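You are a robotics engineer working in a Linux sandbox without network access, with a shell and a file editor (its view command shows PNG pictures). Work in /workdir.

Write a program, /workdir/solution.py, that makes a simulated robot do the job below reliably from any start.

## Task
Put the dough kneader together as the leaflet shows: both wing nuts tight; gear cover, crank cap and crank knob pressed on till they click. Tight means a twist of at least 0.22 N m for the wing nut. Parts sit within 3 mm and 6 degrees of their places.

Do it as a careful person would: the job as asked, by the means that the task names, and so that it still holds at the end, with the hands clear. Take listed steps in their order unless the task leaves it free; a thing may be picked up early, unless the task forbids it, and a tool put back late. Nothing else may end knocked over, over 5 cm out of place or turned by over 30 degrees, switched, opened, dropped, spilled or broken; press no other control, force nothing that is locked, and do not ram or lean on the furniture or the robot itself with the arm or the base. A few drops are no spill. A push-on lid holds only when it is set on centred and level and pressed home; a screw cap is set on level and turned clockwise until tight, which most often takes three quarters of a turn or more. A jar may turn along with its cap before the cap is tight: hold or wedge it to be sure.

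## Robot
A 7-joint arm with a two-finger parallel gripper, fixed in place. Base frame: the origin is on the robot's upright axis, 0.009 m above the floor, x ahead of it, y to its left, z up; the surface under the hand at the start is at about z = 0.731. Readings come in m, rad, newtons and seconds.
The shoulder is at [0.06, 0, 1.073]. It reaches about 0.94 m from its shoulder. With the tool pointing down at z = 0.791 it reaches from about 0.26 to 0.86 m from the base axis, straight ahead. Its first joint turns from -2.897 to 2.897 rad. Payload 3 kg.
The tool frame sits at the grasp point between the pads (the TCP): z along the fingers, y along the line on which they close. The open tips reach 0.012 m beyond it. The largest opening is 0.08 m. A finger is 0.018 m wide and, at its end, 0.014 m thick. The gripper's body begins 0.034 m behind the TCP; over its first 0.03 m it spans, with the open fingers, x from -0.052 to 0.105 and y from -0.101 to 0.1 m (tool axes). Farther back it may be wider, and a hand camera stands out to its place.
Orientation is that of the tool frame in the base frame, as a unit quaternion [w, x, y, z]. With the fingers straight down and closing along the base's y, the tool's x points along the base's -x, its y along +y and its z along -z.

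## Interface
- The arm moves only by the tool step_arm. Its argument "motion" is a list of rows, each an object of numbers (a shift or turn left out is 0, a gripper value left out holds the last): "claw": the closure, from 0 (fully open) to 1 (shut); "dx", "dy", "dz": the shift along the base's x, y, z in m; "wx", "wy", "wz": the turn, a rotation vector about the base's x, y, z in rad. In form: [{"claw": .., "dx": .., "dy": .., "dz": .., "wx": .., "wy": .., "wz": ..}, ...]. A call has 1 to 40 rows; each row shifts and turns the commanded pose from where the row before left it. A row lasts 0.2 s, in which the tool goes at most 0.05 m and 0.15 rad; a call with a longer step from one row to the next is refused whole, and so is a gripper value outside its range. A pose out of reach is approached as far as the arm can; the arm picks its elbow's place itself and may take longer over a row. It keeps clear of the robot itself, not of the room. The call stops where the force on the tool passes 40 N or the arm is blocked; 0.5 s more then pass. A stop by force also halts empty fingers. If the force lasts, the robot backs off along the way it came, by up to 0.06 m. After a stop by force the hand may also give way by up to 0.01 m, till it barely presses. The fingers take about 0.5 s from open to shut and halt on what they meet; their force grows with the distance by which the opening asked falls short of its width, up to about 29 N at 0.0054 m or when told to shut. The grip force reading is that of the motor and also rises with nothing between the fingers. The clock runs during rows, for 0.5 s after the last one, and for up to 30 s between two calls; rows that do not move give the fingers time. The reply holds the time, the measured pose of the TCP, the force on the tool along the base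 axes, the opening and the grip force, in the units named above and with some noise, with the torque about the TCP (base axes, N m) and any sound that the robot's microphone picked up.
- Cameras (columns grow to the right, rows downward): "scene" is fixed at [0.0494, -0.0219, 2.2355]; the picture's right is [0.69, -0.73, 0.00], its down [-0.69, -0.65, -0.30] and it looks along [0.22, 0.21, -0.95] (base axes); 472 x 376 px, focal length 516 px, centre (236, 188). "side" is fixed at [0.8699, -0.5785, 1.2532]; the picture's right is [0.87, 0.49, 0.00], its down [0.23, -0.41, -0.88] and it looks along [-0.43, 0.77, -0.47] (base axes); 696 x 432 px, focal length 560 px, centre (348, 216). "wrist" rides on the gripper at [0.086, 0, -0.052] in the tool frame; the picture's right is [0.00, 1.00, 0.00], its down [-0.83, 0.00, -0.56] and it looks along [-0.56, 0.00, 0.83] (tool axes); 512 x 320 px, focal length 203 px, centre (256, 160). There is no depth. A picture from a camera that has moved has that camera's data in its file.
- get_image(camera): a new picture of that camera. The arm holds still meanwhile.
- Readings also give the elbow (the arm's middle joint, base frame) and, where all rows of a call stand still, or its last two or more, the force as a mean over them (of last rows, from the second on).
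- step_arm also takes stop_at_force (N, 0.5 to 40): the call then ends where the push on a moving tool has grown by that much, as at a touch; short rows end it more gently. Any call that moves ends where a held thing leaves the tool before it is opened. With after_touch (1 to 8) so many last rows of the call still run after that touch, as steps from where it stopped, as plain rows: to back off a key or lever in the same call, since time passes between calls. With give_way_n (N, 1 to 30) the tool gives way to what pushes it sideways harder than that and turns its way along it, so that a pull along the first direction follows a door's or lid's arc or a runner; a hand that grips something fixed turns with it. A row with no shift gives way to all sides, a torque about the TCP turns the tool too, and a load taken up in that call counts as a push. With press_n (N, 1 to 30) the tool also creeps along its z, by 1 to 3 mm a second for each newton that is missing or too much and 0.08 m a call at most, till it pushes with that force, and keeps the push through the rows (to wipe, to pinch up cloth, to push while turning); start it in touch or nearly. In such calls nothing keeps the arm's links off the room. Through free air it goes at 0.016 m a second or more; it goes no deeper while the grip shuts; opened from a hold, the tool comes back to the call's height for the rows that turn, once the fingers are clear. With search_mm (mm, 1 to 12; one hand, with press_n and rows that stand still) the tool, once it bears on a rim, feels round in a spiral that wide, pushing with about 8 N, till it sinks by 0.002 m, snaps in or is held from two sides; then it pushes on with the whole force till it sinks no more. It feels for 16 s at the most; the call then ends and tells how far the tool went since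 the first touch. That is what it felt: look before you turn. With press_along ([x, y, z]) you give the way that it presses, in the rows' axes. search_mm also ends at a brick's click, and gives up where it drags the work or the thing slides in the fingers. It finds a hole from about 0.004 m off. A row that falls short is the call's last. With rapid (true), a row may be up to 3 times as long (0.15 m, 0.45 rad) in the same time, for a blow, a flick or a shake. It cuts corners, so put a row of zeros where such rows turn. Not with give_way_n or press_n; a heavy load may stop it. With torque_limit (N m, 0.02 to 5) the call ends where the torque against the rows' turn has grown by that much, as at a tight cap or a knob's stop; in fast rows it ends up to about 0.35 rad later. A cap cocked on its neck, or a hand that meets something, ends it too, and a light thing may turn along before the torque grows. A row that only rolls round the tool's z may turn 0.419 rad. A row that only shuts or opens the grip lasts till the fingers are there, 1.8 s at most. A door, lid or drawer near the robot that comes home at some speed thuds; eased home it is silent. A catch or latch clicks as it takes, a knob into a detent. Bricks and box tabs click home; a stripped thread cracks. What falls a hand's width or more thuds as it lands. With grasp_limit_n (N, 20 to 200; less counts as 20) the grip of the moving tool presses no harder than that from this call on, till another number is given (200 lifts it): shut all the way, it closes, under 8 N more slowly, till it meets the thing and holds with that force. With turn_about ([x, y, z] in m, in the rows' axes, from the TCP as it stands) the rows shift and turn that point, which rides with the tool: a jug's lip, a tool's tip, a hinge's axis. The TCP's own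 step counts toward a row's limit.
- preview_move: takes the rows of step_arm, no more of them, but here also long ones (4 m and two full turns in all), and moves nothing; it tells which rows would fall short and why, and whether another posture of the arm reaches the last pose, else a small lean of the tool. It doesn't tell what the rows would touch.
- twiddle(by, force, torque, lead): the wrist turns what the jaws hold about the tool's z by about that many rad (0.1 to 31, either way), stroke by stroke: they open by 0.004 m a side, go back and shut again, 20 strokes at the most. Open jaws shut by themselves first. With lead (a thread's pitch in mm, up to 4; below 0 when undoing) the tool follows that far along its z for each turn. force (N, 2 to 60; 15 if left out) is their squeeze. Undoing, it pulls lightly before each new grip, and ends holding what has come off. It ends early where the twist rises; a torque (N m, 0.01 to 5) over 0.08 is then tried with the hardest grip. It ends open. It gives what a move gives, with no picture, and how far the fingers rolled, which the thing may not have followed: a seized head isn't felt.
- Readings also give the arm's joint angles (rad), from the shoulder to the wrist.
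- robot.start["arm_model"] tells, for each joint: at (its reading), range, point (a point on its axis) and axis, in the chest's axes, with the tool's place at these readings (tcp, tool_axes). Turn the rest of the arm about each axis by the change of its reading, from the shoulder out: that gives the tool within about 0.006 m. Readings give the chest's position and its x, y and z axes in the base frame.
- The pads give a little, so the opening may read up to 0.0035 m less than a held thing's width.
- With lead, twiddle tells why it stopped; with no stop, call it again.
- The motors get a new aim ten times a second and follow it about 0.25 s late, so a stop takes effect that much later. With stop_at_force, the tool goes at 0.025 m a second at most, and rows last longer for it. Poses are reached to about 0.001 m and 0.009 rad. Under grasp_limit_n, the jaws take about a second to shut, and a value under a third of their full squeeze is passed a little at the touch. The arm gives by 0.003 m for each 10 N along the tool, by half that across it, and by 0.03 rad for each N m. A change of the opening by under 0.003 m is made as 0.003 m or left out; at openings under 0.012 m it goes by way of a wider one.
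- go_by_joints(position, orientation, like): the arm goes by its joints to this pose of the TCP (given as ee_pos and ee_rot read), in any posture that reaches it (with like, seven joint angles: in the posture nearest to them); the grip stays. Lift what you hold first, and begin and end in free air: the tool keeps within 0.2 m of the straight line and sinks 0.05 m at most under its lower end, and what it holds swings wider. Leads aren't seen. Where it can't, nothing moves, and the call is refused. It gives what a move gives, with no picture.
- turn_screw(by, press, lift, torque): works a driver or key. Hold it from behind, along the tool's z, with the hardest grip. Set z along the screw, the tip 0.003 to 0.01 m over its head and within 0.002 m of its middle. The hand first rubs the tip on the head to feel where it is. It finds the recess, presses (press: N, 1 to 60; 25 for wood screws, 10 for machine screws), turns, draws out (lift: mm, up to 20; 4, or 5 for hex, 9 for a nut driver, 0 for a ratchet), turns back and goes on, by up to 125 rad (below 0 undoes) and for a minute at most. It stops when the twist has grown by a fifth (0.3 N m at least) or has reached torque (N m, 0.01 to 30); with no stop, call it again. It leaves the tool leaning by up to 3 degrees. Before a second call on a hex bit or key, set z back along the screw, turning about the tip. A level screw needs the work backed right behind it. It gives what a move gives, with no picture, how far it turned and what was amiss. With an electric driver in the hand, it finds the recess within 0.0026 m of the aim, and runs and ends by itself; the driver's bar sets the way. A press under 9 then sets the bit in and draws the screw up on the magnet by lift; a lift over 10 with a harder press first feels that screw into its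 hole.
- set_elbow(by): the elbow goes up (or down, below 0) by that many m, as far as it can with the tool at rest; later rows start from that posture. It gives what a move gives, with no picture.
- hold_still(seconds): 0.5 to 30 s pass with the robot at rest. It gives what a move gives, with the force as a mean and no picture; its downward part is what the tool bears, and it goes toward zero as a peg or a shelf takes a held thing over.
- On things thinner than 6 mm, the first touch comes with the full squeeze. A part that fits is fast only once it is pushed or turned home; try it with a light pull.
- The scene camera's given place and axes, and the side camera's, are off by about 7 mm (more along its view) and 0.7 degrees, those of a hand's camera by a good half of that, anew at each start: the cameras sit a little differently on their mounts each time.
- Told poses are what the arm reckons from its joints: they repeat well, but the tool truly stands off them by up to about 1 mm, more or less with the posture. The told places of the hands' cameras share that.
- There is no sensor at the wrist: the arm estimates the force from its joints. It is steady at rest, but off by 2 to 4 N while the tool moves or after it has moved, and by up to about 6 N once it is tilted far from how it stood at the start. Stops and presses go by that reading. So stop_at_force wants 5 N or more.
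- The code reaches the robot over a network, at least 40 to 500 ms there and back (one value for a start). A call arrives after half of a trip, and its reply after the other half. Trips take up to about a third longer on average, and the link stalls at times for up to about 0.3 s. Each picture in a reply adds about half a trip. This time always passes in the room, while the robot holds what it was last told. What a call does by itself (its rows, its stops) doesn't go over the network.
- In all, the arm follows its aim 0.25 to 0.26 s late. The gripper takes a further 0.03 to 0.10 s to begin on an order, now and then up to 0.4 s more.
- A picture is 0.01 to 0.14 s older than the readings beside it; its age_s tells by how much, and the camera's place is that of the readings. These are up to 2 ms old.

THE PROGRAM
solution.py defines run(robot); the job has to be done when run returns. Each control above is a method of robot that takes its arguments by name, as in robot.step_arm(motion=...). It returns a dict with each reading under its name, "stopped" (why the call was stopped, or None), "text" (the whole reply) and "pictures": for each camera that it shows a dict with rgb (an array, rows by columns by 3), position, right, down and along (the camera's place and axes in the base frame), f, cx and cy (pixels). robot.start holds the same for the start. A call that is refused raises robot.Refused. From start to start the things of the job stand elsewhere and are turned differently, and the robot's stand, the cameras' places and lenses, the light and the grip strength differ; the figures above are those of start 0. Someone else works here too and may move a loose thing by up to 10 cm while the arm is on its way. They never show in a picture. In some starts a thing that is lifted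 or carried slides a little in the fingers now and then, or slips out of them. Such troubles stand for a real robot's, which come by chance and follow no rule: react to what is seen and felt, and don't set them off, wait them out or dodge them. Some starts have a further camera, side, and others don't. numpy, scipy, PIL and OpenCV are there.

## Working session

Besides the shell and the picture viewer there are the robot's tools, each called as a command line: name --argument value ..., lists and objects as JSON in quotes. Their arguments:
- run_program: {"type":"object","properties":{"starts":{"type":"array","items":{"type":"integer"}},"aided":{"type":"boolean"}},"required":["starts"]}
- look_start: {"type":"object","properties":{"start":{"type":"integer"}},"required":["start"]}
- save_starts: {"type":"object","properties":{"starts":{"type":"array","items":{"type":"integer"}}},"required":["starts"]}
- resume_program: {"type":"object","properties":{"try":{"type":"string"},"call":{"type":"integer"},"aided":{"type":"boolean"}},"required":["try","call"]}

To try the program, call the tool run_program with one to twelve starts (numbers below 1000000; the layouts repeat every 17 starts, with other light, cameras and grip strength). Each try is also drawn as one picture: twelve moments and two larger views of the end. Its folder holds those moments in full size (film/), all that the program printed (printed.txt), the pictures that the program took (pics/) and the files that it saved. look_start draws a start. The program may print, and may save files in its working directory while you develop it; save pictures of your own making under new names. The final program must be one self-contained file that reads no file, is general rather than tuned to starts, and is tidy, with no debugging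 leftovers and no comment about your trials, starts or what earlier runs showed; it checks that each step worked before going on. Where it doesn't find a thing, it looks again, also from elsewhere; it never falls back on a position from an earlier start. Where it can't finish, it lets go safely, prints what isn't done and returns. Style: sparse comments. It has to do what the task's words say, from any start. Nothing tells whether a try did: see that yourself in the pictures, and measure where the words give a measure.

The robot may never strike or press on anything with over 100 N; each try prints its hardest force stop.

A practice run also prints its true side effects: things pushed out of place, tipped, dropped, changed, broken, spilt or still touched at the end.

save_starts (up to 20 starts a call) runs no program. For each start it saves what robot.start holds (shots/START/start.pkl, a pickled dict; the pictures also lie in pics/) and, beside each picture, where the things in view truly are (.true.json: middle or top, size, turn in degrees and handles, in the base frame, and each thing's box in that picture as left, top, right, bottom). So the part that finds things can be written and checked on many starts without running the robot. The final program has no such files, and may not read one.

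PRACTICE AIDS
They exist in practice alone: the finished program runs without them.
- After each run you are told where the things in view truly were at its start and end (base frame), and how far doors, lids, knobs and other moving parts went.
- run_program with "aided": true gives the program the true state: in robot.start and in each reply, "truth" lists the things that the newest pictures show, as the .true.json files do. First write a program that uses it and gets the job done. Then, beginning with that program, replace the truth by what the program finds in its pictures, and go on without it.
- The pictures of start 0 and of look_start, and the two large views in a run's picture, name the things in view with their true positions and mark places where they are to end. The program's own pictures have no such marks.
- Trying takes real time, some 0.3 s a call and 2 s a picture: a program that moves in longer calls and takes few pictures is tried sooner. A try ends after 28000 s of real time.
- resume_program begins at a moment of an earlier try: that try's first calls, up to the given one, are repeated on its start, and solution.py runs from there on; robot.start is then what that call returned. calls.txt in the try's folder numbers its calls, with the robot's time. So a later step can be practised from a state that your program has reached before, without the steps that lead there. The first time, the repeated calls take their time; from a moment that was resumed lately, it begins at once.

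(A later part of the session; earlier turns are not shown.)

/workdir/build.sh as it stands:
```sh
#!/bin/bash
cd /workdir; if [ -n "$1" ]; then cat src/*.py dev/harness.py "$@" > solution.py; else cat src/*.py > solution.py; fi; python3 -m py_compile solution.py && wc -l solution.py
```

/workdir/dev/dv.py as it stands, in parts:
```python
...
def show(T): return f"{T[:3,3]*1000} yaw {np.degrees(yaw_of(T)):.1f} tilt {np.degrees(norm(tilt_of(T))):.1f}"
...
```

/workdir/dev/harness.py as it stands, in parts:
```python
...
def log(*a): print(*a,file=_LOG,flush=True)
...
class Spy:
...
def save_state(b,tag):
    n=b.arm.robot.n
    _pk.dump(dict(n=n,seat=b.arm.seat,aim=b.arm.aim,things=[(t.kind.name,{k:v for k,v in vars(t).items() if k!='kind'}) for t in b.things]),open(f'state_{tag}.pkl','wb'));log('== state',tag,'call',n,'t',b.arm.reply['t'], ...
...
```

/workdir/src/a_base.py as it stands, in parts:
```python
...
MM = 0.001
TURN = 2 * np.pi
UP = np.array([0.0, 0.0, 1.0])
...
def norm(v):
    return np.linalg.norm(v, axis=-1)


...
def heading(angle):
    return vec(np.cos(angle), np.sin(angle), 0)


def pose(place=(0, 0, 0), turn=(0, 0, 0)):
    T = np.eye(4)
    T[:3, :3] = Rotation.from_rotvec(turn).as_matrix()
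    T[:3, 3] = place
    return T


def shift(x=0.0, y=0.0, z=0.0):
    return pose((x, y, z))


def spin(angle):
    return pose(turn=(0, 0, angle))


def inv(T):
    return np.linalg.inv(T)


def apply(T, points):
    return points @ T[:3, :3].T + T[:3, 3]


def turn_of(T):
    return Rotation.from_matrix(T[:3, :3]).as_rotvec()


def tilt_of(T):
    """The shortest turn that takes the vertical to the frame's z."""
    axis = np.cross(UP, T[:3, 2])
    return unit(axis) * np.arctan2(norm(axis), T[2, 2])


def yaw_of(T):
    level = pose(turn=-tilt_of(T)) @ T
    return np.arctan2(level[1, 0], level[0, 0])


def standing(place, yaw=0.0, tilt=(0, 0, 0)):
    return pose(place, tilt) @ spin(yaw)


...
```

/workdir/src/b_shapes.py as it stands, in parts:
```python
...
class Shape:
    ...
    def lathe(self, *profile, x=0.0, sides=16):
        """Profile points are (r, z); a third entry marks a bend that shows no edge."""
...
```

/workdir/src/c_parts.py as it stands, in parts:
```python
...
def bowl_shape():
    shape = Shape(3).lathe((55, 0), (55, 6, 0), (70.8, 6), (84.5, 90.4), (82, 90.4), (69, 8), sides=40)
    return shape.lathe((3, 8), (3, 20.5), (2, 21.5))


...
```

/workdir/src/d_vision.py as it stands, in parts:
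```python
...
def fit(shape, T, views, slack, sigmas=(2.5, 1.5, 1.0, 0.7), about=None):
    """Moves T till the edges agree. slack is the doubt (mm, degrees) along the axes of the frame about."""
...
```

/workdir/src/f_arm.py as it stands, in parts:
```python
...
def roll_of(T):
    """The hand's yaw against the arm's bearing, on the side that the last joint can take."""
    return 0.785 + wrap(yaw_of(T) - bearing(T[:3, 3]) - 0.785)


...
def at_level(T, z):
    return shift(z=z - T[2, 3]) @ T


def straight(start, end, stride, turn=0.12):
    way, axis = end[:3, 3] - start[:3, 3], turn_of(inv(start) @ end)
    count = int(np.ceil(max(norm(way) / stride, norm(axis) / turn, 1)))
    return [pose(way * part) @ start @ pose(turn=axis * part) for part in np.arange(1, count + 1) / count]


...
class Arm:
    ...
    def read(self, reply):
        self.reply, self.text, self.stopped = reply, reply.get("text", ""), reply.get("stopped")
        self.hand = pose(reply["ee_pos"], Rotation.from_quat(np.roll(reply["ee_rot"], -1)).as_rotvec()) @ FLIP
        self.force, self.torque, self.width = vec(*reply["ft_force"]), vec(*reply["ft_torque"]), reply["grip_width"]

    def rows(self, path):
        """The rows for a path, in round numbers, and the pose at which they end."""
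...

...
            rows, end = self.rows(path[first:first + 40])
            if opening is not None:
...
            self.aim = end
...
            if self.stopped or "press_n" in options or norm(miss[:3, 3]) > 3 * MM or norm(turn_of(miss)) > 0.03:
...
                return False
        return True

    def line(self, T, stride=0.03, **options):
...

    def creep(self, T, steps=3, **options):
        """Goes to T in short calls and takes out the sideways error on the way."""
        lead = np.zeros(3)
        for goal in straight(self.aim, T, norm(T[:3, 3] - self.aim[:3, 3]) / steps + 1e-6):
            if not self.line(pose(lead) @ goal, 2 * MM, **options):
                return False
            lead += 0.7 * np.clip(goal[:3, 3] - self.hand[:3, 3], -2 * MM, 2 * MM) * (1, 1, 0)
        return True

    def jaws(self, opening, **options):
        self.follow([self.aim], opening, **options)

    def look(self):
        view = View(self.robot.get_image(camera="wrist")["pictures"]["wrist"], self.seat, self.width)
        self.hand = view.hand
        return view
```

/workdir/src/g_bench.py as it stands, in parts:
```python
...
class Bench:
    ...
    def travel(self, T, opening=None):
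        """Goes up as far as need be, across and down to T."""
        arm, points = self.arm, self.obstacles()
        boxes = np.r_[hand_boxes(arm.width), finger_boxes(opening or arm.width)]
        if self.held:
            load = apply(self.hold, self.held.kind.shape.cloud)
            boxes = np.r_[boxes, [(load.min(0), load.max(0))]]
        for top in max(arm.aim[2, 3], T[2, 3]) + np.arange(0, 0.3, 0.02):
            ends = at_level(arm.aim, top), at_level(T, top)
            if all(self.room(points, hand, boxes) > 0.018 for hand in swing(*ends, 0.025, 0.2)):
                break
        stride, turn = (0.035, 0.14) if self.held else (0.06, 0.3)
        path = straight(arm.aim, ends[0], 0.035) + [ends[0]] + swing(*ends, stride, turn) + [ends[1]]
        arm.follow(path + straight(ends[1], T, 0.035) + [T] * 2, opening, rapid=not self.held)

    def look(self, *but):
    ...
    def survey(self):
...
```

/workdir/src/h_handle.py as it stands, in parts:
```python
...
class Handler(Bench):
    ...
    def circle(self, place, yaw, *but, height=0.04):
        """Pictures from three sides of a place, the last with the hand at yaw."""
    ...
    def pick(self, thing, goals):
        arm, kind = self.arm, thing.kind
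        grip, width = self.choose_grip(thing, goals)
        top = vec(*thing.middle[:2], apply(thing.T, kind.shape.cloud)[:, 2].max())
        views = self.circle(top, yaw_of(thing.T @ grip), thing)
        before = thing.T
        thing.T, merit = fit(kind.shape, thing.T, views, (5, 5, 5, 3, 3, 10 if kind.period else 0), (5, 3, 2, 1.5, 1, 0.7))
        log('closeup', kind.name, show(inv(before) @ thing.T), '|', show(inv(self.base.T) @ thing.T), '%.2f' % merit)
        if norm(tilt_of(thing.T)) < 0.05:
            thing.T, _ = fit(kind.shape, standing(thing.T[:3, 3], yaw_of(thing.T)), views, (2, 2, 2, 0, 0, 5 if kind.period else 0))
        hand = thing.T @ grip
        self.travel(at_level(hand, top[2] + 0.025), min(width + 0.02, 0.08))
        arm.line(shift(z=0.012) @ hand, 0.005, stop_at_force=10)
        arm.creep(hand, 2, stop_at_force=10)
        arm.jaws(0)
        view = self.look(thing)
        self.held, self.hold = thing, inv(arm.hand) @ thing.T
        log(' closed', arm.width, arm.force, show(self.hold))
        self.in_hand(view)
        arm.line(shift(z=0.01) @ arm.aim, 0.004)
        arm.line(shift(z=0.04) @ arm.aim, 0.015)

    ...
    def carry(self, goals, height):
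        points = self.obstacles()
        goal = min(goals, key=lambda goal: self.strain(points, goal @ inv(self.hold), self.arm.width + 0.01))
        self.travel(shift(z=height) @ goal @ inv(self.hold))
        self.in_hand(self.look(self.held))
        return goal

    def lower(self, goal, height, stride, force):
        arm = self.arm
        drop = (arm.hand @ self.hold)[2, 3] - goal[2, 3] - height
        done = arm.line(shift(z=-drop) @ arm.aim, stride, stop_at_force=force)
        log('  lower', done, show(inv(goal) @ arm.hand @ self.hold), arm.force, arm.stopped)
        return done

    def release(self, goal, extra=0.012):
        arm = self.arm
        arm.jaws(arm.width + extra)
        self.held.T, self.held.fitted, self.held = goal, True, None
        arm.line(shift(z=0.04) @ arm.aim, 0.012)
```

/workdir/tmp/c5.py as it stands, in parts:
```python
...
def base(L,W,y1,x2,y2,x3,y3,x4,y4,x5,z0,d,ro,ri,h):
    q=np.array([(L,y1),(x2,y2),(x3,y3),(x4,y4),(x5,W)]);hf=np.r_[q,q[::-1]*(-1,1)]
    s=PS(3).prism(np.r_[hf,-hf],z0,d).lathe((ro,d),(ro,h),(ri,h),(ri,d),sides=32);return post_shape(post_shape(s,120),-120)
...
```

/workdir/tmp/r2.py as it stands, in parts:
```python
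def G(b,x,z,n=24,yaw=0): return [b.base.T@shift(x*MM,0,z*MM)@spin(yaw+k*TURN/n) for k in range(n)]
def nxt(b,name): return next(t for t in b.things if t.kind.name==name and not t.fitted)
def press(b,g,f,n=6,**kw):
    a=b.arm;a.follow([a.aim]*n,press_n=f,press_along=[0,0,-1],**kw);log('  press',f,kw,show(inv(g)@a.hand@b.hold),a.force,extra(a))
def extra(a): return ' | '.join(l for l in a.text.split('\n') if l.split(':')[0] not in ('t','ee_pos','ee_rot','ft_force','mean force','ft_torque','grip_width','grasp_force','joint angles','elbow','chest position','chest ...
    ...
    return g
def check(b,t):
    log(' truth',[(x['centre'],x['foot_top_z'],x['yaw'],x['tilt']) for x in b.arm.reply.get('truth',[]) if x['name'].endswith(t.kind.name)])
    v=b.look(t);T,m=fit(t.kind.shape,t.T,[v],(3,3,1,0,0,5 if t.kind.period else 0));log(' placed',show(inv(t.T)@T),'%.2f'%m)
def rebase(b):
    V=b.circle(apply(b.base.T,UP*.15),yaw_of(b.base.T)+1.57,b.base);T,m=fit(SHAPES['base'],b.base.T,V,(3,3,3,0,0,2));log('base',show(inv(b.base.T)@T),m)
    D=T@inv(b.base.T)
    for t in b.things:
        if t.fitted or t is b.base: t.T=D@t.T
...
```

```bash
cd /workdir && cat runs/014*/log.txt; grep "joint angles" runs/014*/texts.txt | tail -54 | head -42 | uniq -c
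```

```text
none [-0.28  0.03 -0.14 -0.57 -1.14  2.22] [0.35 0.24 0.21 1.02 1.91 1.79]
wait [-0.28  0.02 -0.06 -2.11 -0.53  0.14] [0.21 0.2  0.14 0.59 0.76 2.11]
a8 [-0.3   0.01 -0.11  0.2  -0.43  3.12] [0.13 0.28 0.22 2.11 1.53 2.05]
a8s [-0.31  0.05 -0.15  1.87 -1.05  5.88] [0.15 0.23 0.19 0.78 1.47 2.42]
a6x2 [-0.2   0.04 -0.12  1.41 -1.97  5.48] [0.26 0.27 0.26 2.02 2.46 2.54]
s12 [-0.32 -0.08 -0.12  0.67 -1.09  5.93] [0.14 0.2  0.17 2.16 2.83 2.79]
s16 [-0.28  0.06 -0.19 -0.32 -2.12  5.81] [0.24 0.18 0.17 1.87 1.61 2.01]
[-0.4  0.3  0.4  0.6  0.6  1.4  1.4  1.4  1.4  1.4  1.4  0.5  0.6  0.6  0.6 -0.6 -0.6 -0.6 -0.6 -1.1]
[ 0.4  0.4  0.4  0.4  1.3  1.3  1.3  1.3  1.3  1.3  1.3  1.3  0.2  0.2  0.2  0.2 -0.7 -0.6 -0.6 -0.6]
[[-0.3 -0.3 -0.3 -0.3 -0.3 -0.3 -0.3 -0.3 -0.3 -0.3 -0.3 -0.3]
 [ 0.2  0.2  0.2  0.2  0.2  0.2  0.2  0.2  0.2  0.2  0.2  0.2]
 [-0.3 -0.3 -0.3 -0.4 -0.3 -0.4 -0.4 -0.4 -0.4 -0.4 -0.3 -0.4]]
      1 joint angles: [0.545, 0.066, -0.241, 2.382, 0.021, 0.695, -0.506]
      2 joint angles: [0.543, 0.07, -0.241, 2.379, 0.023, 0.696, -0.506]
      2 joint angles: [0.543, 0.07, -0.241, 2.379, 0.023, 0.696, -0.51]
      1 joint angles: [0.543, 0.072, -0.241, 2.375, 0.024, 0.698, -0.51]
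      5 joint angles: [0.543, 0.072, -0.241, 2.375, 0.024, 0.696, -0.51]
      4 joint angles: [0.543, 0.07, -0.241, 2.379, 0.023, 0.696, -0.51]
      4 joint angles: [0.543, 0.066, -0.239, 2.382, 0.021, 0.695, -0.506]
      1 joint angles: [0.543, 0.065, -0.239, 2.386, 0.021, 0.695, -0.506]
      5 joint angles: [0.543, 0.068, -0.239, 2.382, 0.023, 0.695, -0.506]
      8 joint angles: [0.545, 0.068, -0.239, 2.382, 0.023, 0.695, -0.504]
      4 joint angles: [0.543, 0.068, -0.239, 2.382, 0.023, 0.695, -0.506]
      1 joint angles: [0.541, 0.068, -0.241, 2.382, 0.023, 0.695, -0.51]
      3 joint angles: [0.541, 0.068, -0.241, 2.382, 0.023, 0.695, -0.508]
      1 joint angles: [0.543, 0.068, -0.239, 2.382, 0.023, 0.695, -0.506]
```

```bash
cd /workdir && python3 - <<'EOF'
s=open('src/f_arm.py').read()
a=s.index('    def follow(');b=s.index('    def jaws(')
s=s[:a]+'''    def follow(self, path, opening=None, **options):
        """Runs along the poses; False if the arm stopped on the way."""
        for first in range(0, len(path), 40):
            rows, self.aim = self.rows(path[first:first + 40])
            if opening is not None:
                rows[0]["claw"] = float(np.clip(1 - opening / 0.08, 0, 1))
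            self.read(self.robot.step_arm(motion=rows, **options))
            if self.stopped and "line" not in self.stopped:
                self.aim = self.hand
            elif self.stopped or "press_n" in options:
                self.aim = at_level(self.aim, self.hand[2, 3] - max(self.force[2], 0) * 0.3 * MM)
            if not alike(self.aim, self.hand, 6 * MM, 0.04):
                self.aim = self.hand
            if self.stopped:
                return False
        return True

    def trust(self, share):
        """In free air, takes part of the hand's miss as an error of the aim."""
        miss = inv(self.aim) @ self.hand
        self.aim = self.aim @ pose(share * miss[:3, 3], share * turn_of(miss))

    def line(self, T, stride=0.012, **options):
        return self.follow(straight(self.aim, T, stride) + [T], **options)

    def rise(self, height, stride=0.012, **options):
        return self.line(shift(z=height) @ self.aim, stride, **options)

    def settle(self, T, points=np.zeros((1, 3)), tolerance=0.3 * MM):
        """Brings the hand to T so that these points of it are closely in place."""
        for _ in range(5):
            if not self.follow(straight(self.aim, shift(z=2 * MM) @ T, 4 * MM) + [T] * 3, stop_at_force=12):
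                return False
            self.trust(0.6)
            if norm((apply(self.hand, points) - apply(T, points))[:, :2]).max() < tolerance:
                break
        return True

'''+s[b:]
open('src/f_arm.py','w').write(s)
s=open('src/a_base.py').read()
s=s.replace('''def standing(''','''def alike(a, b, distance, angle):
    return norm(a[:3, 3] - b[:3, 3]) < distance and norm(turn_of(inv(a) @ b)) < angle


def standing(''')
open('src/a_base.py','w').write(s)
s=open('src/g_bench.py').read()
s=s.replace('''straight(ends[1], T, 0.035) + [T] * 2, opening, rapid=not self.held)
''','''straight(ends[1], T, 0.02) + [T] * 3, opening, rapid=not self.held)
        arm.trust(0.3)
''')
open('src/g_bench.py','w').write(s)
s=open('src/h_handle.py').read()
s=s.replace('''        arm.line(shift(z=0.012) @ hand, 0.005, stop_at_force=10)
        arm.creep(hand, 2, stop_at_force=10)
''','''        log(' settle', arm.settle(hand, tolerance=0.5 * MM))
''').replace("arm.line(shift(z=0.01) @ arm.aim, 0.004)","arm.rise(0.015, 0.004)").replace("arm.line(shift(z=0.04) @ arm.aim, 0.015)","arm.rise(0.04)")
open('src/h_handle.py','w').write(s)
s=open('src/c_parts.py').read()
s=s.replace("(69, 8), sides=40)","(69.3, 10), sides=40)").replace("lathe((3, 8), (3, 20.5), (2, 21.5))","lathe((3, 10), (3, 25), (2, 26))")
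open('src/c_parts.py','w').write(s)
s=open('tmp/r2.py').read()
a=s.index('def put');b=s.index('def check')
s=s[:a]+'''def H(b,g): return ((b.arm.hand@b.hold)[2,3]-g[2,3])/MM
def wiggle(b,g,r,yaw,f=6,n=24):
    a=b.arm;C=a.aim@b.hold;k=np.arange(1,n+1);amp=np.sin(k*np.pi/n)**.5
    a.follow([pose(heading(i*.9)*r*MM*s)@C@spin(yaw*s*np.sin(i*.55))@inv(b.hold) for i,s in zip(k,np.nan_to_num(amp))]+[a.aim]*2,press_n=f,press_along=[0,0,-1]);log('  wiggle',r,yaw,show(inv(g)@a.hand@b.hold),a.force,extra(a))
def put(b,name,goals,entry,last=0,rel=True,f=8,yaw=0,wig=0,tg=None,tol=2):
    t=nxt(b,name);b.pick(t,goals);a=b.arm
    if name!='bowl':
        o=b.hold[:3,3]-b.hold[:3,2]*(b.hold[:3,2]@b.hold[:3,3]);b.hold=pose(turn=(-tilt_of(b.hold)[0],0,0))@shift(y=-o[1])@b.hold
    g=b.carry(goals,(entry+15)*MM)
    pts=apply(b.hold,np.array([[.12,0,0],[-.12,0,0]])*(name=='bridge'))
    a.settle(shift(z=(entry+2.5)*MM)@g@inv(b.hold),pts);log('  settled',show(inv(g)@a.hand@b.hold),a.force);a.look();c=a.aim
    for k in range(8):
        if b.lower(g,max(H(b,g)-22,last-2)*MM,.002,7) and H(b,g)>last+5: b.lower(g,(last+4)*MM,.005,10) and b.lower(g,(last-2)*MM,.002,7)
        if H(b,g)<last+tol: break
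        if wig and k<2: wiggle(b,g,wig,yaw)
        else: a.follow([shift(z=.002)@a.aim]*2+[at_level(pose(heading(2.4*k)*MM*(.5+.12*k))@c,a.aim[2,3]+.002)]*2)
    if name=='bridge': wiggle(b,g,1.2,.008)
    if f: press(b,g,f)
    a.look()
    if rel: b.release(g);check(b,t);save_state(b,name+str(sum(x.fitted for x in b.things)))
    return g
'''+s[b:]
s+='''def seen(b,name,z,sl=(3,3,3,2,2,20)):
    t=next(t for t in b.things if t.kind.name==name);V=b.circle(apply(t.T,UP*z*MM),yaw_of(b.base.T)+1.57,t);T,m=fit(t.kind.shape,t.T,V,sl,(4,3,2,1.5,1,.7));log('seen',name,show(inv(b.base.T)@T),m);t.T=T;return T
'''
open('tmp/r2.py','w').write(s)
EOF
cat > tmp/r3.py <<'EOF'
def run(robot):
    b=Handler(Spy(robot));b.survey();a=b.arm;rebase(b)
    def ring(T,z,n=24): return [standing(apply(T,UP*z*MM),yaw_of(T)+k*TURN/n) for k in range(n)]
    put(b,'bowl',G(b,0,20),5)
    T=seen(b,'bowl',60,(3,3,1,0,0,0))
    put(b,'shaft',ring(standing(T[:3,3],yaw_of(b.base.T)),10,6),18)
    T=seen(b,'shaft',130)
    put(b,'blade',[shift(z=-.1265)@g for g in ring(T,130,6)],106,46,f=0)
    for x in (-120,120):
        put(b,'sleeve',G(b,x,20),122.6)
    put(b,'bridge',G(b,0,125,1),17.6,f=12,wig=1.2,yaw=.008);seen(b,'bridge',30)
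    put(b,'washer',G(b,120,133),9.6,4.5,f=0)
    g=put(b,'nut',[g for g in G(b,120,134.6) if 2.3<roll_of(g)<2.6 or 2.3<roll_of(g@spin(np.pi))<2.6],8,6,rel=False,f=5,tol=4)
    def turn(ang,step,**kw):
        n=int(np.ceil(abs(ang)/step));a.follow([a.aim@spin(ang*k/n) for k in list(range(1,n+1))+[n]],**kw)
        log('  turn %.2f'%ang,kw,show(inv(g)@a.hand@b.hold),a.force,a.torque,a.width,extra(a))
    if roll_of(a.aim)<1: a.rise(.005);turn(np.pi,.14);press(b,g,5)
    save_state(b,'nut0')
    for k in range(3): turn(-np.pi/3,.14,press_n=5)
    a.look();save_state(b,'nutA')
    for k in range(3):
        a.jaws(.05);turn(np.pi,.41,rapid=True);a.look();a.jaws(0);turn(-np.pi,.14,press_n=4,torque_limit=.4)
    save_state(b,'nutB')
    a.read(a.robot.twiddle(by=6.28,lead=1.25,force=15,torque=.3));log('twiddle',show(inv(g)@a.hand@b.hold),a.reply['t'],a.width,extra(a));a.look()
    log([x for x in a.robot.get_image(camera='wrist')['truth'] if x['name'] in('wing nut','kneader base')])
EOF
./build.sh tmp/r2.py tmp/r3.py
```

```text
1078 solution.py
```

run_program --starts '[4]' --aided true

```text
start 4: the program ran to its end; ended at 657 s after 325 calls; force stops 0; side effects: none; picture: runs/015_start4/film.png
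truly, at the start (base frame, m): kneader base middle [0.506, 0.173, 0.818], turned -59.0 degrees; kneader bowl middle [0.349, 0.558, 0.8], turned -122.0 degrees; drive shaft middle [0.382, 0.343, 0.82], turned -57.0 degrees; dough blade middle [0.227, 0.413, 0.78], turned -141.0 degrees; pillar sleeve middle [0.491, 0.414, 0.807], turned -57.0 degrees; pillar sleeve middle [0.436, 0.379, 0.807], turned -57.0 degrees; kneader bridge middle [0.71, -0.153, 0.781], turned 33.0 degrees; post washer middle [0.5, -0.069, 0.763], turned -57.0 degrees; post washer middle [0.53, -0.115, 0.763], turned -57.0 degrees; brass bush middle [0.664, -0.099, 0.763], turned -57.0 degrees; large gear middle [0.559, -0.06, 0.764], turned 55.0 degrees; steel pinion middle [0.428, -0.032, 0.775], turned -106.0 degrees; kneader crank middle [0.665, 0.008, 0.768], turned -57.0 degrees; breaker rod middle [0.254, 0.338, 0.795], turned -57.0 degrees; water dripper middle [0.38, 0.075, 0.769], turned 105.0 degrees; wing nut middle [0.623, -0.13, 0.764], turned -19.0 degrees
truly, at the end (base frame, m): kneader base middle [0.506, 0.173, 0.818], turned -59.0 degrees; kneader bowl middle [0.507, 0.173, 0.812], turned 133.0 degrees; drive shaft middle [0.458, 0.175, 0.835], turned -108.0 degrees; dough blade middle [0.506, 0.161, 0.808], turned -142.0 degrees; pillar sleeve middle [0.446, 0.276, 0.819], turned -49.0 degrees; pillar sleeve middle [0.567, 0.069, 0.819], turned -22.0 degrees; kneader bridge middle [0.506, 0.172, 0.886], turned -60.0 degrees; post washer middle [0.567, 0.07, 0.88], turned 31.0 degrees; post washer middle [0.53, -0.115, 0.763], turned -57.0 degrees; brass bush middle [0.664, -0.1, 0.763], turned -57.0 degrees; large gear middle [0.559, -0.06, 0.764], turned 55.0 degrees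; steel pinion middle [0.428, -0.032, 0.775], turned -106.0 degrees; kneader crank middle [0.665, 0.008, 0.768], turned -57.0 degrees; breaker rod middle [0.254, 0.338, 0.795], turned -57.0 degrees; water dripper middle [0.38, 0.075, 0.769], turned 105.0 degrees; wing nut middle [0.623, -0.13, 0.764], turned -19.0 degrees
```

```bash
cd /workdir && sed 's/stopped in row.*force on the tool changed.*/TOUCH/; s/; the commanded.*//' runs/015*/log.txt | cut -c1-330
```

```text
base [ 0.57 -0.14 -0.61] yaw -0.0 tilt [-0.  0.] 0.8177809321565142
closeup bowl [ 1.17 -1.54 -1.38] yaw -0.0 tilt [-1.9 -0.4] | [-410.72   61.28    8.13] yaw 54.4 tilt [-0.  -0.4] 0.73
 settle True
 closed 0.0037 [-1.3  0.7  1.8] [  0.59  66.75 -96.68] yaw -90.3 tilt [-9.7  0.2]
   in hand [ 2.26 -1.6  -1.23] yaw -0.0 tilt [ 0.6 -0.2] 0.71 0.0037
   in hand [ 1.66 -0.59 -0.92] yaw 0.0 tilt [-1.2 -0. ] 0.54 0.003
  settled [-0.49 -0.14  8.2 ] yaw 0.2 tilt [0.3 0. ] [-1.3  0.   0.9]
  lower False [-0.42  0.57  7.64] yaw 0.3 tilt [0.4 0.3] [-1.9  0.3 -0.1] TOUCH
  lower False [-0.63  0.79  7.59] yaw 0.3 tilt [0.6 0.3] [-1.5  1.2  0. ] TOUCH
  lower False [-0.91  0.01  7.55] yaw 0.3 tilt [0.6 0.4] [ 0.3  0.8 -0.2] TOUCH
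  lower False [0.07 0.63 7.07] yaw 0.4 tilt [0.5 0.3] [-2.3  1.  -1.4] TOUCH
  lower False [-2.35  0.9   7.31] yaw 0.1 tilt [0.3 0.4] [-0.7  0.7 -1.7] TOUCH
  lower False [ 0.34 -0.34  7.08] yaw 0.2 tilt [0.4 0.1] [-1.1  0.7 -0.6] TOUCH
  lower False [0.3 1.2 7.3] yaw 0.2 tilt [0.3 0. ] [-1.6  0.7 -1.5] TOUCH
  lower False [-1.14 -0.21  6.68] yaw 0.2 tilt [0.4 0.1] [-0.6  0.4 -0.9] TOUCH
  press 8 {} [ 0.76 -0.24  6.81] yaw 0.3 tilt [0.3 0.4] [-3.1  0.3  5.7] 
 truth [([0.509, 0.171, 0.815], [0.764, 0.865], 132.0, 3)]
 placed [0.47 0.53 0.8 ] yaw -0.0 tilt [0. 0.] 0.57
== state bowl1 call 83 t 148.4 cpu 17
seen bowl [ 1.27  0.37 20.73] yaw -45.0 tilt [ 0. -0.] 0.5491308044328203
closeup shaft [ 1.   -0.6  -0.71] yaw 2.1 tilt [-0.  -0.1] | [-209.82  -20.7     7.98] yaw 61.0 tilt [-0.2  0. ] 0.75
 settle True
 closed 0.01 [-0.9  0.7  1.1] [   1.03   -0.08 -117.85] yaw -90.3 tilt [ 0.  -0.3]
   in hand [-0.24  0.44  0.01] yaw 0.3 tilt [-0.2  0.1] 0.77 0.01
   in hand [-1.    0.24  0.52] yaw -0.4 tilt [-0.2 -0.2] 0.72 0.01
  settled [ 0.23  0.04 20.57] yaw -0.0 tilt [ 0.  -0.2] [-0.9 -0.3 -0.4]
  lower False [ 0.2   0.26 20.37] yaw -0.0 tilt [-0.1 -0.1] [-1.5 -0.1  1.1] TOUCH
  lower False [-0.89  1.23 20.27] yaw -0.0 tilt [0.  0.4] [-1.4  0.2  2. ] TOUCH
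  lower False [-1.32  0.19 20.37] yaw -0.0 tilt [0.1 0.3] [-1.4  0.6  2. ] TOUCH
  lower False [-0.61  0.22 20.27] yaw -0.0 tilt [-0.1  0.5] [0.1 0.  1.7] TOUCH
  lower False [-1.44  1.17 20.17] yaw -0.0 tilt [-0.1  0.5] [-1.  0.  2.] TOUCH
  lower False [-1.69 -0.51 20.27] yaw -0.0 tilt [0.  0.4] [-2.  -1.1  1.2] TOUCH
  lower False [-0.15  0.99 20.27] yaw -0.0 tilt [-0.1  0.5] [-0.8  0.3  1. ] TOUCH
  lower False [-2.42  1.2  20.07] yaw -0.0 tilt [0.  0.4] [-2.6  1.3  1.6] TOUCH
  press 8 {} [-0.15 -0.98 20.27] yaw -0.0 tilt [-0.1  0.5] [-2.8 -0.8  6.5] 
 truth [([0.458, 0.176, 0.835], [0.781, 0.889], -108.0, 48)]
 placed [0.15 2.88 0.15] yaw 3.4 tilt [ 0. -0.] 0.16
== state shaft2 call 130 t 233.7 cpu 18
seen shaft [-1.49 -3.16 29.93] yaw -11.3 tilt [-0.6  1.9] 0.24830816301087374
closeup blade [-0.21 -1.05 -0.99] yaw -0.1 tilt [-0.  -0.2] | [-344.89 -107.88    8.13] yaw 159.3 tilt [-0.3  0. ] 0.79
 settle True
 closed 0.0208 [-0.2  0.6  1.4] [  0.19  -0.28 -48.87] yaw 44.9 tilt [ 0.  -0.2]
   in hand [0.04 0.41 0.05] yaw 0.1 tilt [0.3 0.2] 0.72 0.0208
   in hand [-0.16  0.08 -3.13] yaw -0.4 tilt [0.4 0.1] 0.72 0.0205
  settled [ -0.13   0.06 108.43] yaw -0.3 tilt [ 0.1 -0.1] [-1.3  0.8  1.1]
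  lower True [ 0.4  -0.23 86.13] yaw -0.3 tilt [ 0.1 -0.1] [-0.9  0.2 -0.3] None
  lower True [ 0.62 -0.2  50.03] yaw 0.1 tilt [ 0.1 -0.1] [-0.5  0.2  1.8] None
  lower True [ 0.56 -0.39 44.93] yaw 0.1 tilt [ 0.1 -0.1] [-1.6 -0.2 -0.4] None
 truth [([0.507, 0.162, 0.808], [0.771, 0.846], -142.0, 12)]
 placed [ 0.13  0.75 -0.07] yaw 3.3 tilt [ 0. -0.] 0.29
== state blade3 call 159 t 291.4 cpu 18
closeup sleeve [ 1.11 -0.7  -0.86] yaw 0.0 tilt [-0.2  0.1] | [-215.4   109.68    7.4 ] yaw 52.6 tilt [-0.2  0.2] 0.88
 settle True
 closed 0.0198 [-0.5  1.2  0.9] [  0.73  -0.42 -98.07] yaw -75.0 tilt [-0.2 -0.4]
   in hand [-0.39  0.3   0.61] yaw -0.0 tilt [-0.  -0.4] 0.91 0.0198
   in hand [-0.02  0.12  0.37] yaw -0.0 tilt [-0.2 -0.3] 0.84 0.0198
  settled [ -0.21  -0.17 124.88] yaw -0.1 tilt [-0.1 -0. ] [-1.2 -0.2 -0.7]
  lower False [ -0.01  -0.27 108.28] yaw -0.1 tilt [-0.1 -0. ] [ 0.3 -0.4  1.4] TOUCH
  lower True [ 0.09  0.03 87.98] yaw -0.1 tilt [-0.1 -0. ] [-1.6  0.2  0.2] None
  lower True [ 0.79 -0.08  4.48] yaw -0.2 tilt [-0.1 -0. ] [-0.8  0.5  0.1] None
  lower True [ 1.1   0.12 -0.62] yaw -0.1 tilt [-0.1 -0. ] [-0.1 -0.3  3.2] None
  press 8 {} [ 1.15  0.24 -0.62] yaw -0.1 tilt [ 0.  -0.1] [ 0.1 -0.7  7.4] 
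 truth [([0.446, 0.276, 0.819], [0.767, 0.872], -49.0, 0), ([0.436, 0.379, 0.807], [0.755, 0.86], -57.0, 0)]
 placed [ 0.63 -0.07 -0.85] yaw 0.0 tilt [0. 0.] 0.78
== state sleeve4 call 190 t 351.3 cpu 19
closeup sleeve [ 0.55 -0.74 -0.82] yaw -0.0 tilt [-0.   0.3] | [-212.68   44.56    7.39] yaw 67.0 tilt [-0.2  0.2] 0.88
 settle True
 closed 0.0185 [-0.8  1.  -0.6] [ -0.06  -0.94 -97.67] yaw -45.0 tilt [-0.3  0.1]
   in hand [0.82 0.66 0.02] yaw 0.0 tilt [0.1 0. ] 0.94 0.0185
   in hand [-0.08  0.2   0.14] yaw -0.0 tilt [-0.3 -0.6] 0.81 0.0185
  settled [ -0.41  -0.81 124.78] yaw -0.0 tilt [-0.2  0.2] [ 0.3 -0.2  0. ]
  lower True [ -0.12  -0.21 103.08] yaw -0.0 tilt [-0.4  0.2] [-1.4  0.7  1. ] None
  lower True [-0.33 -0.7   3.58] yaw -0.0 tilt [-0.4  0.2] [-1.2  0.   0.4] None
  lower False [-0.47 -0.79 -0.32] yaw -0.0 tilt [-0.3  0.2] [-1.   0.7  1.8] TOUCH
  press 8 {} [-0.26 -0.81 -0.32] yaw -0.0 tilt [-0.2  0.2] [-3.   0.1  9.1] 
 truth [([0.446, 0.276, 0.819], [0.767, 0.872], -49.0, 0), ([0.567, 0.069, 0.819], [0.767, 0.872], -22.0, 0)]
 placed [ 0.14 -0.06 -0.73] yaw 0.0 tilt [ 0. -0.] 0.85
== state sleeve5 call 218 t 405.1 cpu 19
closeup bridge [-0.46 -0.6  -0.37] yaw -0.1 tilt [0.3 0.2] | [384.13  10.15  20.22] yaw 92.5 tilt [-0.1  0.2] 0.86
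 settle True
 closed 0.0578 [-1.1 -0.4 -0.4] [-0.26 -0.11 -7.47] yaw -0.1 tilt [ 0.4 -0.2]
   in hand [-0.09  0.44  0.34] yaw 0.0 tilt [-0.1 -0.3] 0.94 0.0578
   in hand [0.17 0.46 0.3 ] yaw 0.1 tilt [ 0.2 -0.1] 0.85 0.0578
  settled [-0.2   0.27 19.68] yaw 0.0 tilt [ 0.2 -0. ] [-0.8  0.8 -3.2]
  lower False [0.4  0.5  4.78] yaw -0.1 tilt [ 0.2 -0. ] [-1.9  1.  -3.2] TOUCH
  wiggle 1.2 0.008 [-0.21  0.37  0.58] yaw 0.0 tilt [-0.1 -0.2] [1.5 1.7 3.2] 
  lower False [-0.38  0.47  0.58] yaw 0.0 tilt [-0.1 -0.2] [-0.2  0.7 -1.8] TOUCH
  wiggle 1.2 0.008 [-0.27  0.87  0.58] yaw -0.1 tilt [-0.1 -0.2] [-1.8  1.5  3.4] 
  press 12 {} [0.01 0.93 0.58] yaw -0.1 tilt [-0.2 -0.3] [-2.6  1.4  8.9] 
 truth [([0.506, 0.172, 0.886], [0.872, 0.901], -60.0, 0)]
 placed [-0.45  1.42  1.07] yaw -0.1 tilt [-0. -0.] 0.84
== state bridge6 call 248 t 471.2 cpu 19
seen bridge [  0.36   0.29 125.53] yaw -0.2 tilt [ 0.6 -0.1] 0.8337403713916358
closeup washer [ 0.38 -0.5  -0.39] yaw 0.0 tilt [-0.3  0.4] | [ 204.95 -127.61   16.41] yaw 61.8 tilt [0.4 0.1] 0.81
 settle True
 closed 0.0147 [-0.9  1.4  1.7] [ 0.06 -0.07 -7.75] yaw -30.0 tilt [-0.1  0.1]
   in hand [ 0.26  0.46 -0.72] yaw -0.0 tilt [-0.4 -1.1] 0.87 0.0147
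   in hand [-0.76  0.38  0.18] yaw -0.0 tilt [ 0.8 -0.1] 0.63 0.0147
  settled [ 0.18 -0.05 11.7 ] yaw -0.3 tilt [ 0.  -0.3] [-0.5  0.7  1.1]
  lower True [ 0.04 -0.25  4.9 ] yaw -0.3 tilt [0.1 0. ] [-1.4  0.   5.9] None
 truth [([0.567, 0.07, 0.88], [0.88, 0.881], 31.0, 0), ([0.53, -0.115, 0.763], [0.763, 0.764], -57.0, 0)]
 placed [-0.63  0.28  0.12] yaw -0.0 tilt [-0. -0.] 0.67
== state washer7 call 277 t 527.4 cpu 20
closeup nut [-1.36  0.13 -0.4 ] yaw 0.3 tilt [-0.4  0.7] | [ 299.42 -111.23    7.71] yaw 153.5 tilt [-0.3  0.9] 0.60
 settle True
 closed 0.015 [-1.   0.8  1.7] [ -0.08  -0.38 -14.24] yaw -0.0 tilt [-0.1 -0.1]
   in hand [ 0.16  0.59 -0.13] yaw -0.3 tilt [-0.1  1. ] 0.56 0.015
   in hand [-0.24  0.21 -1.96] yaw -0.6 tilt [-0.  -0.3] 0.61 0.015
  settled [-0.33  0.13 10.31] yaw -0.0 tilt [-0.2 -0. ] [-0.3  1.4  0.1]
  lower False [-0.33  0.13 10.31] yaw -0.0 tilt [-0.2 -0. ] [-1.1  1.3  2.7] TOUCH
  lower False [-0.42  0.54 10.01] yaw -0.0 tilt [-0.2 -0.1] [-0.8  0.8  2.7] TOUCH
  lower False [-0.73  0.48  9.91] yaw -0.0 tilt [-0.2 -0.1] [-0.7 -0.9  2.4] TOUCH
  press 5 {} [-0.64  0.52  9.91] yaw -0.0 tilt [-0.2 -0.1] [ 0.5 -0.2  7.5] 
  turn 3.14 {} [-0.79  0.12 13.21] yaw 179.6 tilt [0.5 0.3] [-1.5 -0.4  1.4] [-0.19 -0.02 -0.16] 0.0145 
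  press 5 {} [-1.3  -0.21  9.91] yaw 179.6 tilt [0.4 0.3] [-1.7  0.2  5.1] 
== state nut0 call 303 t 580.1 cpu 20
  turn -1.05 {'press_n': 5} [-0.39  0.68  9.71] yaw 119.9 tilt [ 0.2 -0.4] [1.7 1.7 3. ] [-0.07  0.05 -0.08] 0.014 
  turn -1.05 {'press_n': 5} [0.77 0.73 9.91] yaw 59.7 tilt [-0.  -0.6] [ 4.8 -0.3  4.8] [-0.04 -0.18 -0.01] 0.014 
  turn -1.05 {'press_n': 5} [ 1.23 -0.19  9.81] yaw -0.5 tilt [-0.2 -0.5] [ 1.2 -3.6  4.9] [-0.12 -0.08  0.04] 0.014 
== state nutA call 307 t 587.8 cpu 20
  turn 3.14 {'rapid': True} [-0.39  0.23  8.31] yaw 179.9 tilt [0.5 0.3] [-1.8 -0.5  2. ] [ 0.04 -0.03 -0.01] 0.05 
  turn -3.14 {'press_n': 4, 'torque_limit': 0.4} [ 0.66 -0.05  8.51] yaw -0.5 tilt [-0.3 -0.4] [ 1.4 -0.6  6.4] [-0.1   0.07  0.02] 0.014 
  turn 3.14 {'rapid': True} [-0.59  0.12  7.31] yaw -179.8 tilt [0.5 0.4] [-0.9  1.6  1.5] [-0.22  0.01  0.  ] 0.05 
  turn -3.14 {'press_n': 4, 'torque_limit': 0.4} [ 0.73 -0.2   7.41] yaw -0.4 tilt [-0.2 -0.2] [2.6 0.8 2.4] [-0.09  0.02 -0.12] 0.0143 
  turn 3.14 {'rapid': True} [-0.79  0.03  6.01] yaw -179.8 tilt [0.2 0.3] [-0.5  0.7  1.1] [-0.18  0.13 -0.02] 0.0503 
  turn -3.14 {'press_n': 4, 'torque_limit': 0.4} [ 1.   -0.31  6.31] yaw -0.1 tilt [-0.3 -0.3] [ 0.9 -3.   6.7] [ 0.04 -0.01  0.05] 0.0143 
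== state nutB call 322 t 622.7 cpu 20
twiddle [-0.6   0.56  7.11] yaw -0.6 tilt [-0.5  0.4] 655.9 0.0442 fingers rolled: 6.283 | strokes: 3
[{'name': 'kneader base', 'centre': [0.506, 0.173, 0.818], 'size': [0.28, 0.17, 0.143], 'yaw': -59.0, 'tilt': 0, 'foot_top_z': [0.747, 0.889]}, {'name': 'wing nut', 'centre': [0.623, -0.13, 0.764], 'size': [0.036, 0.016, 0.018], 'yaw': -19.0, 'tilt': 0, 'foot_top_z': [0.755, 0.773]}]
```

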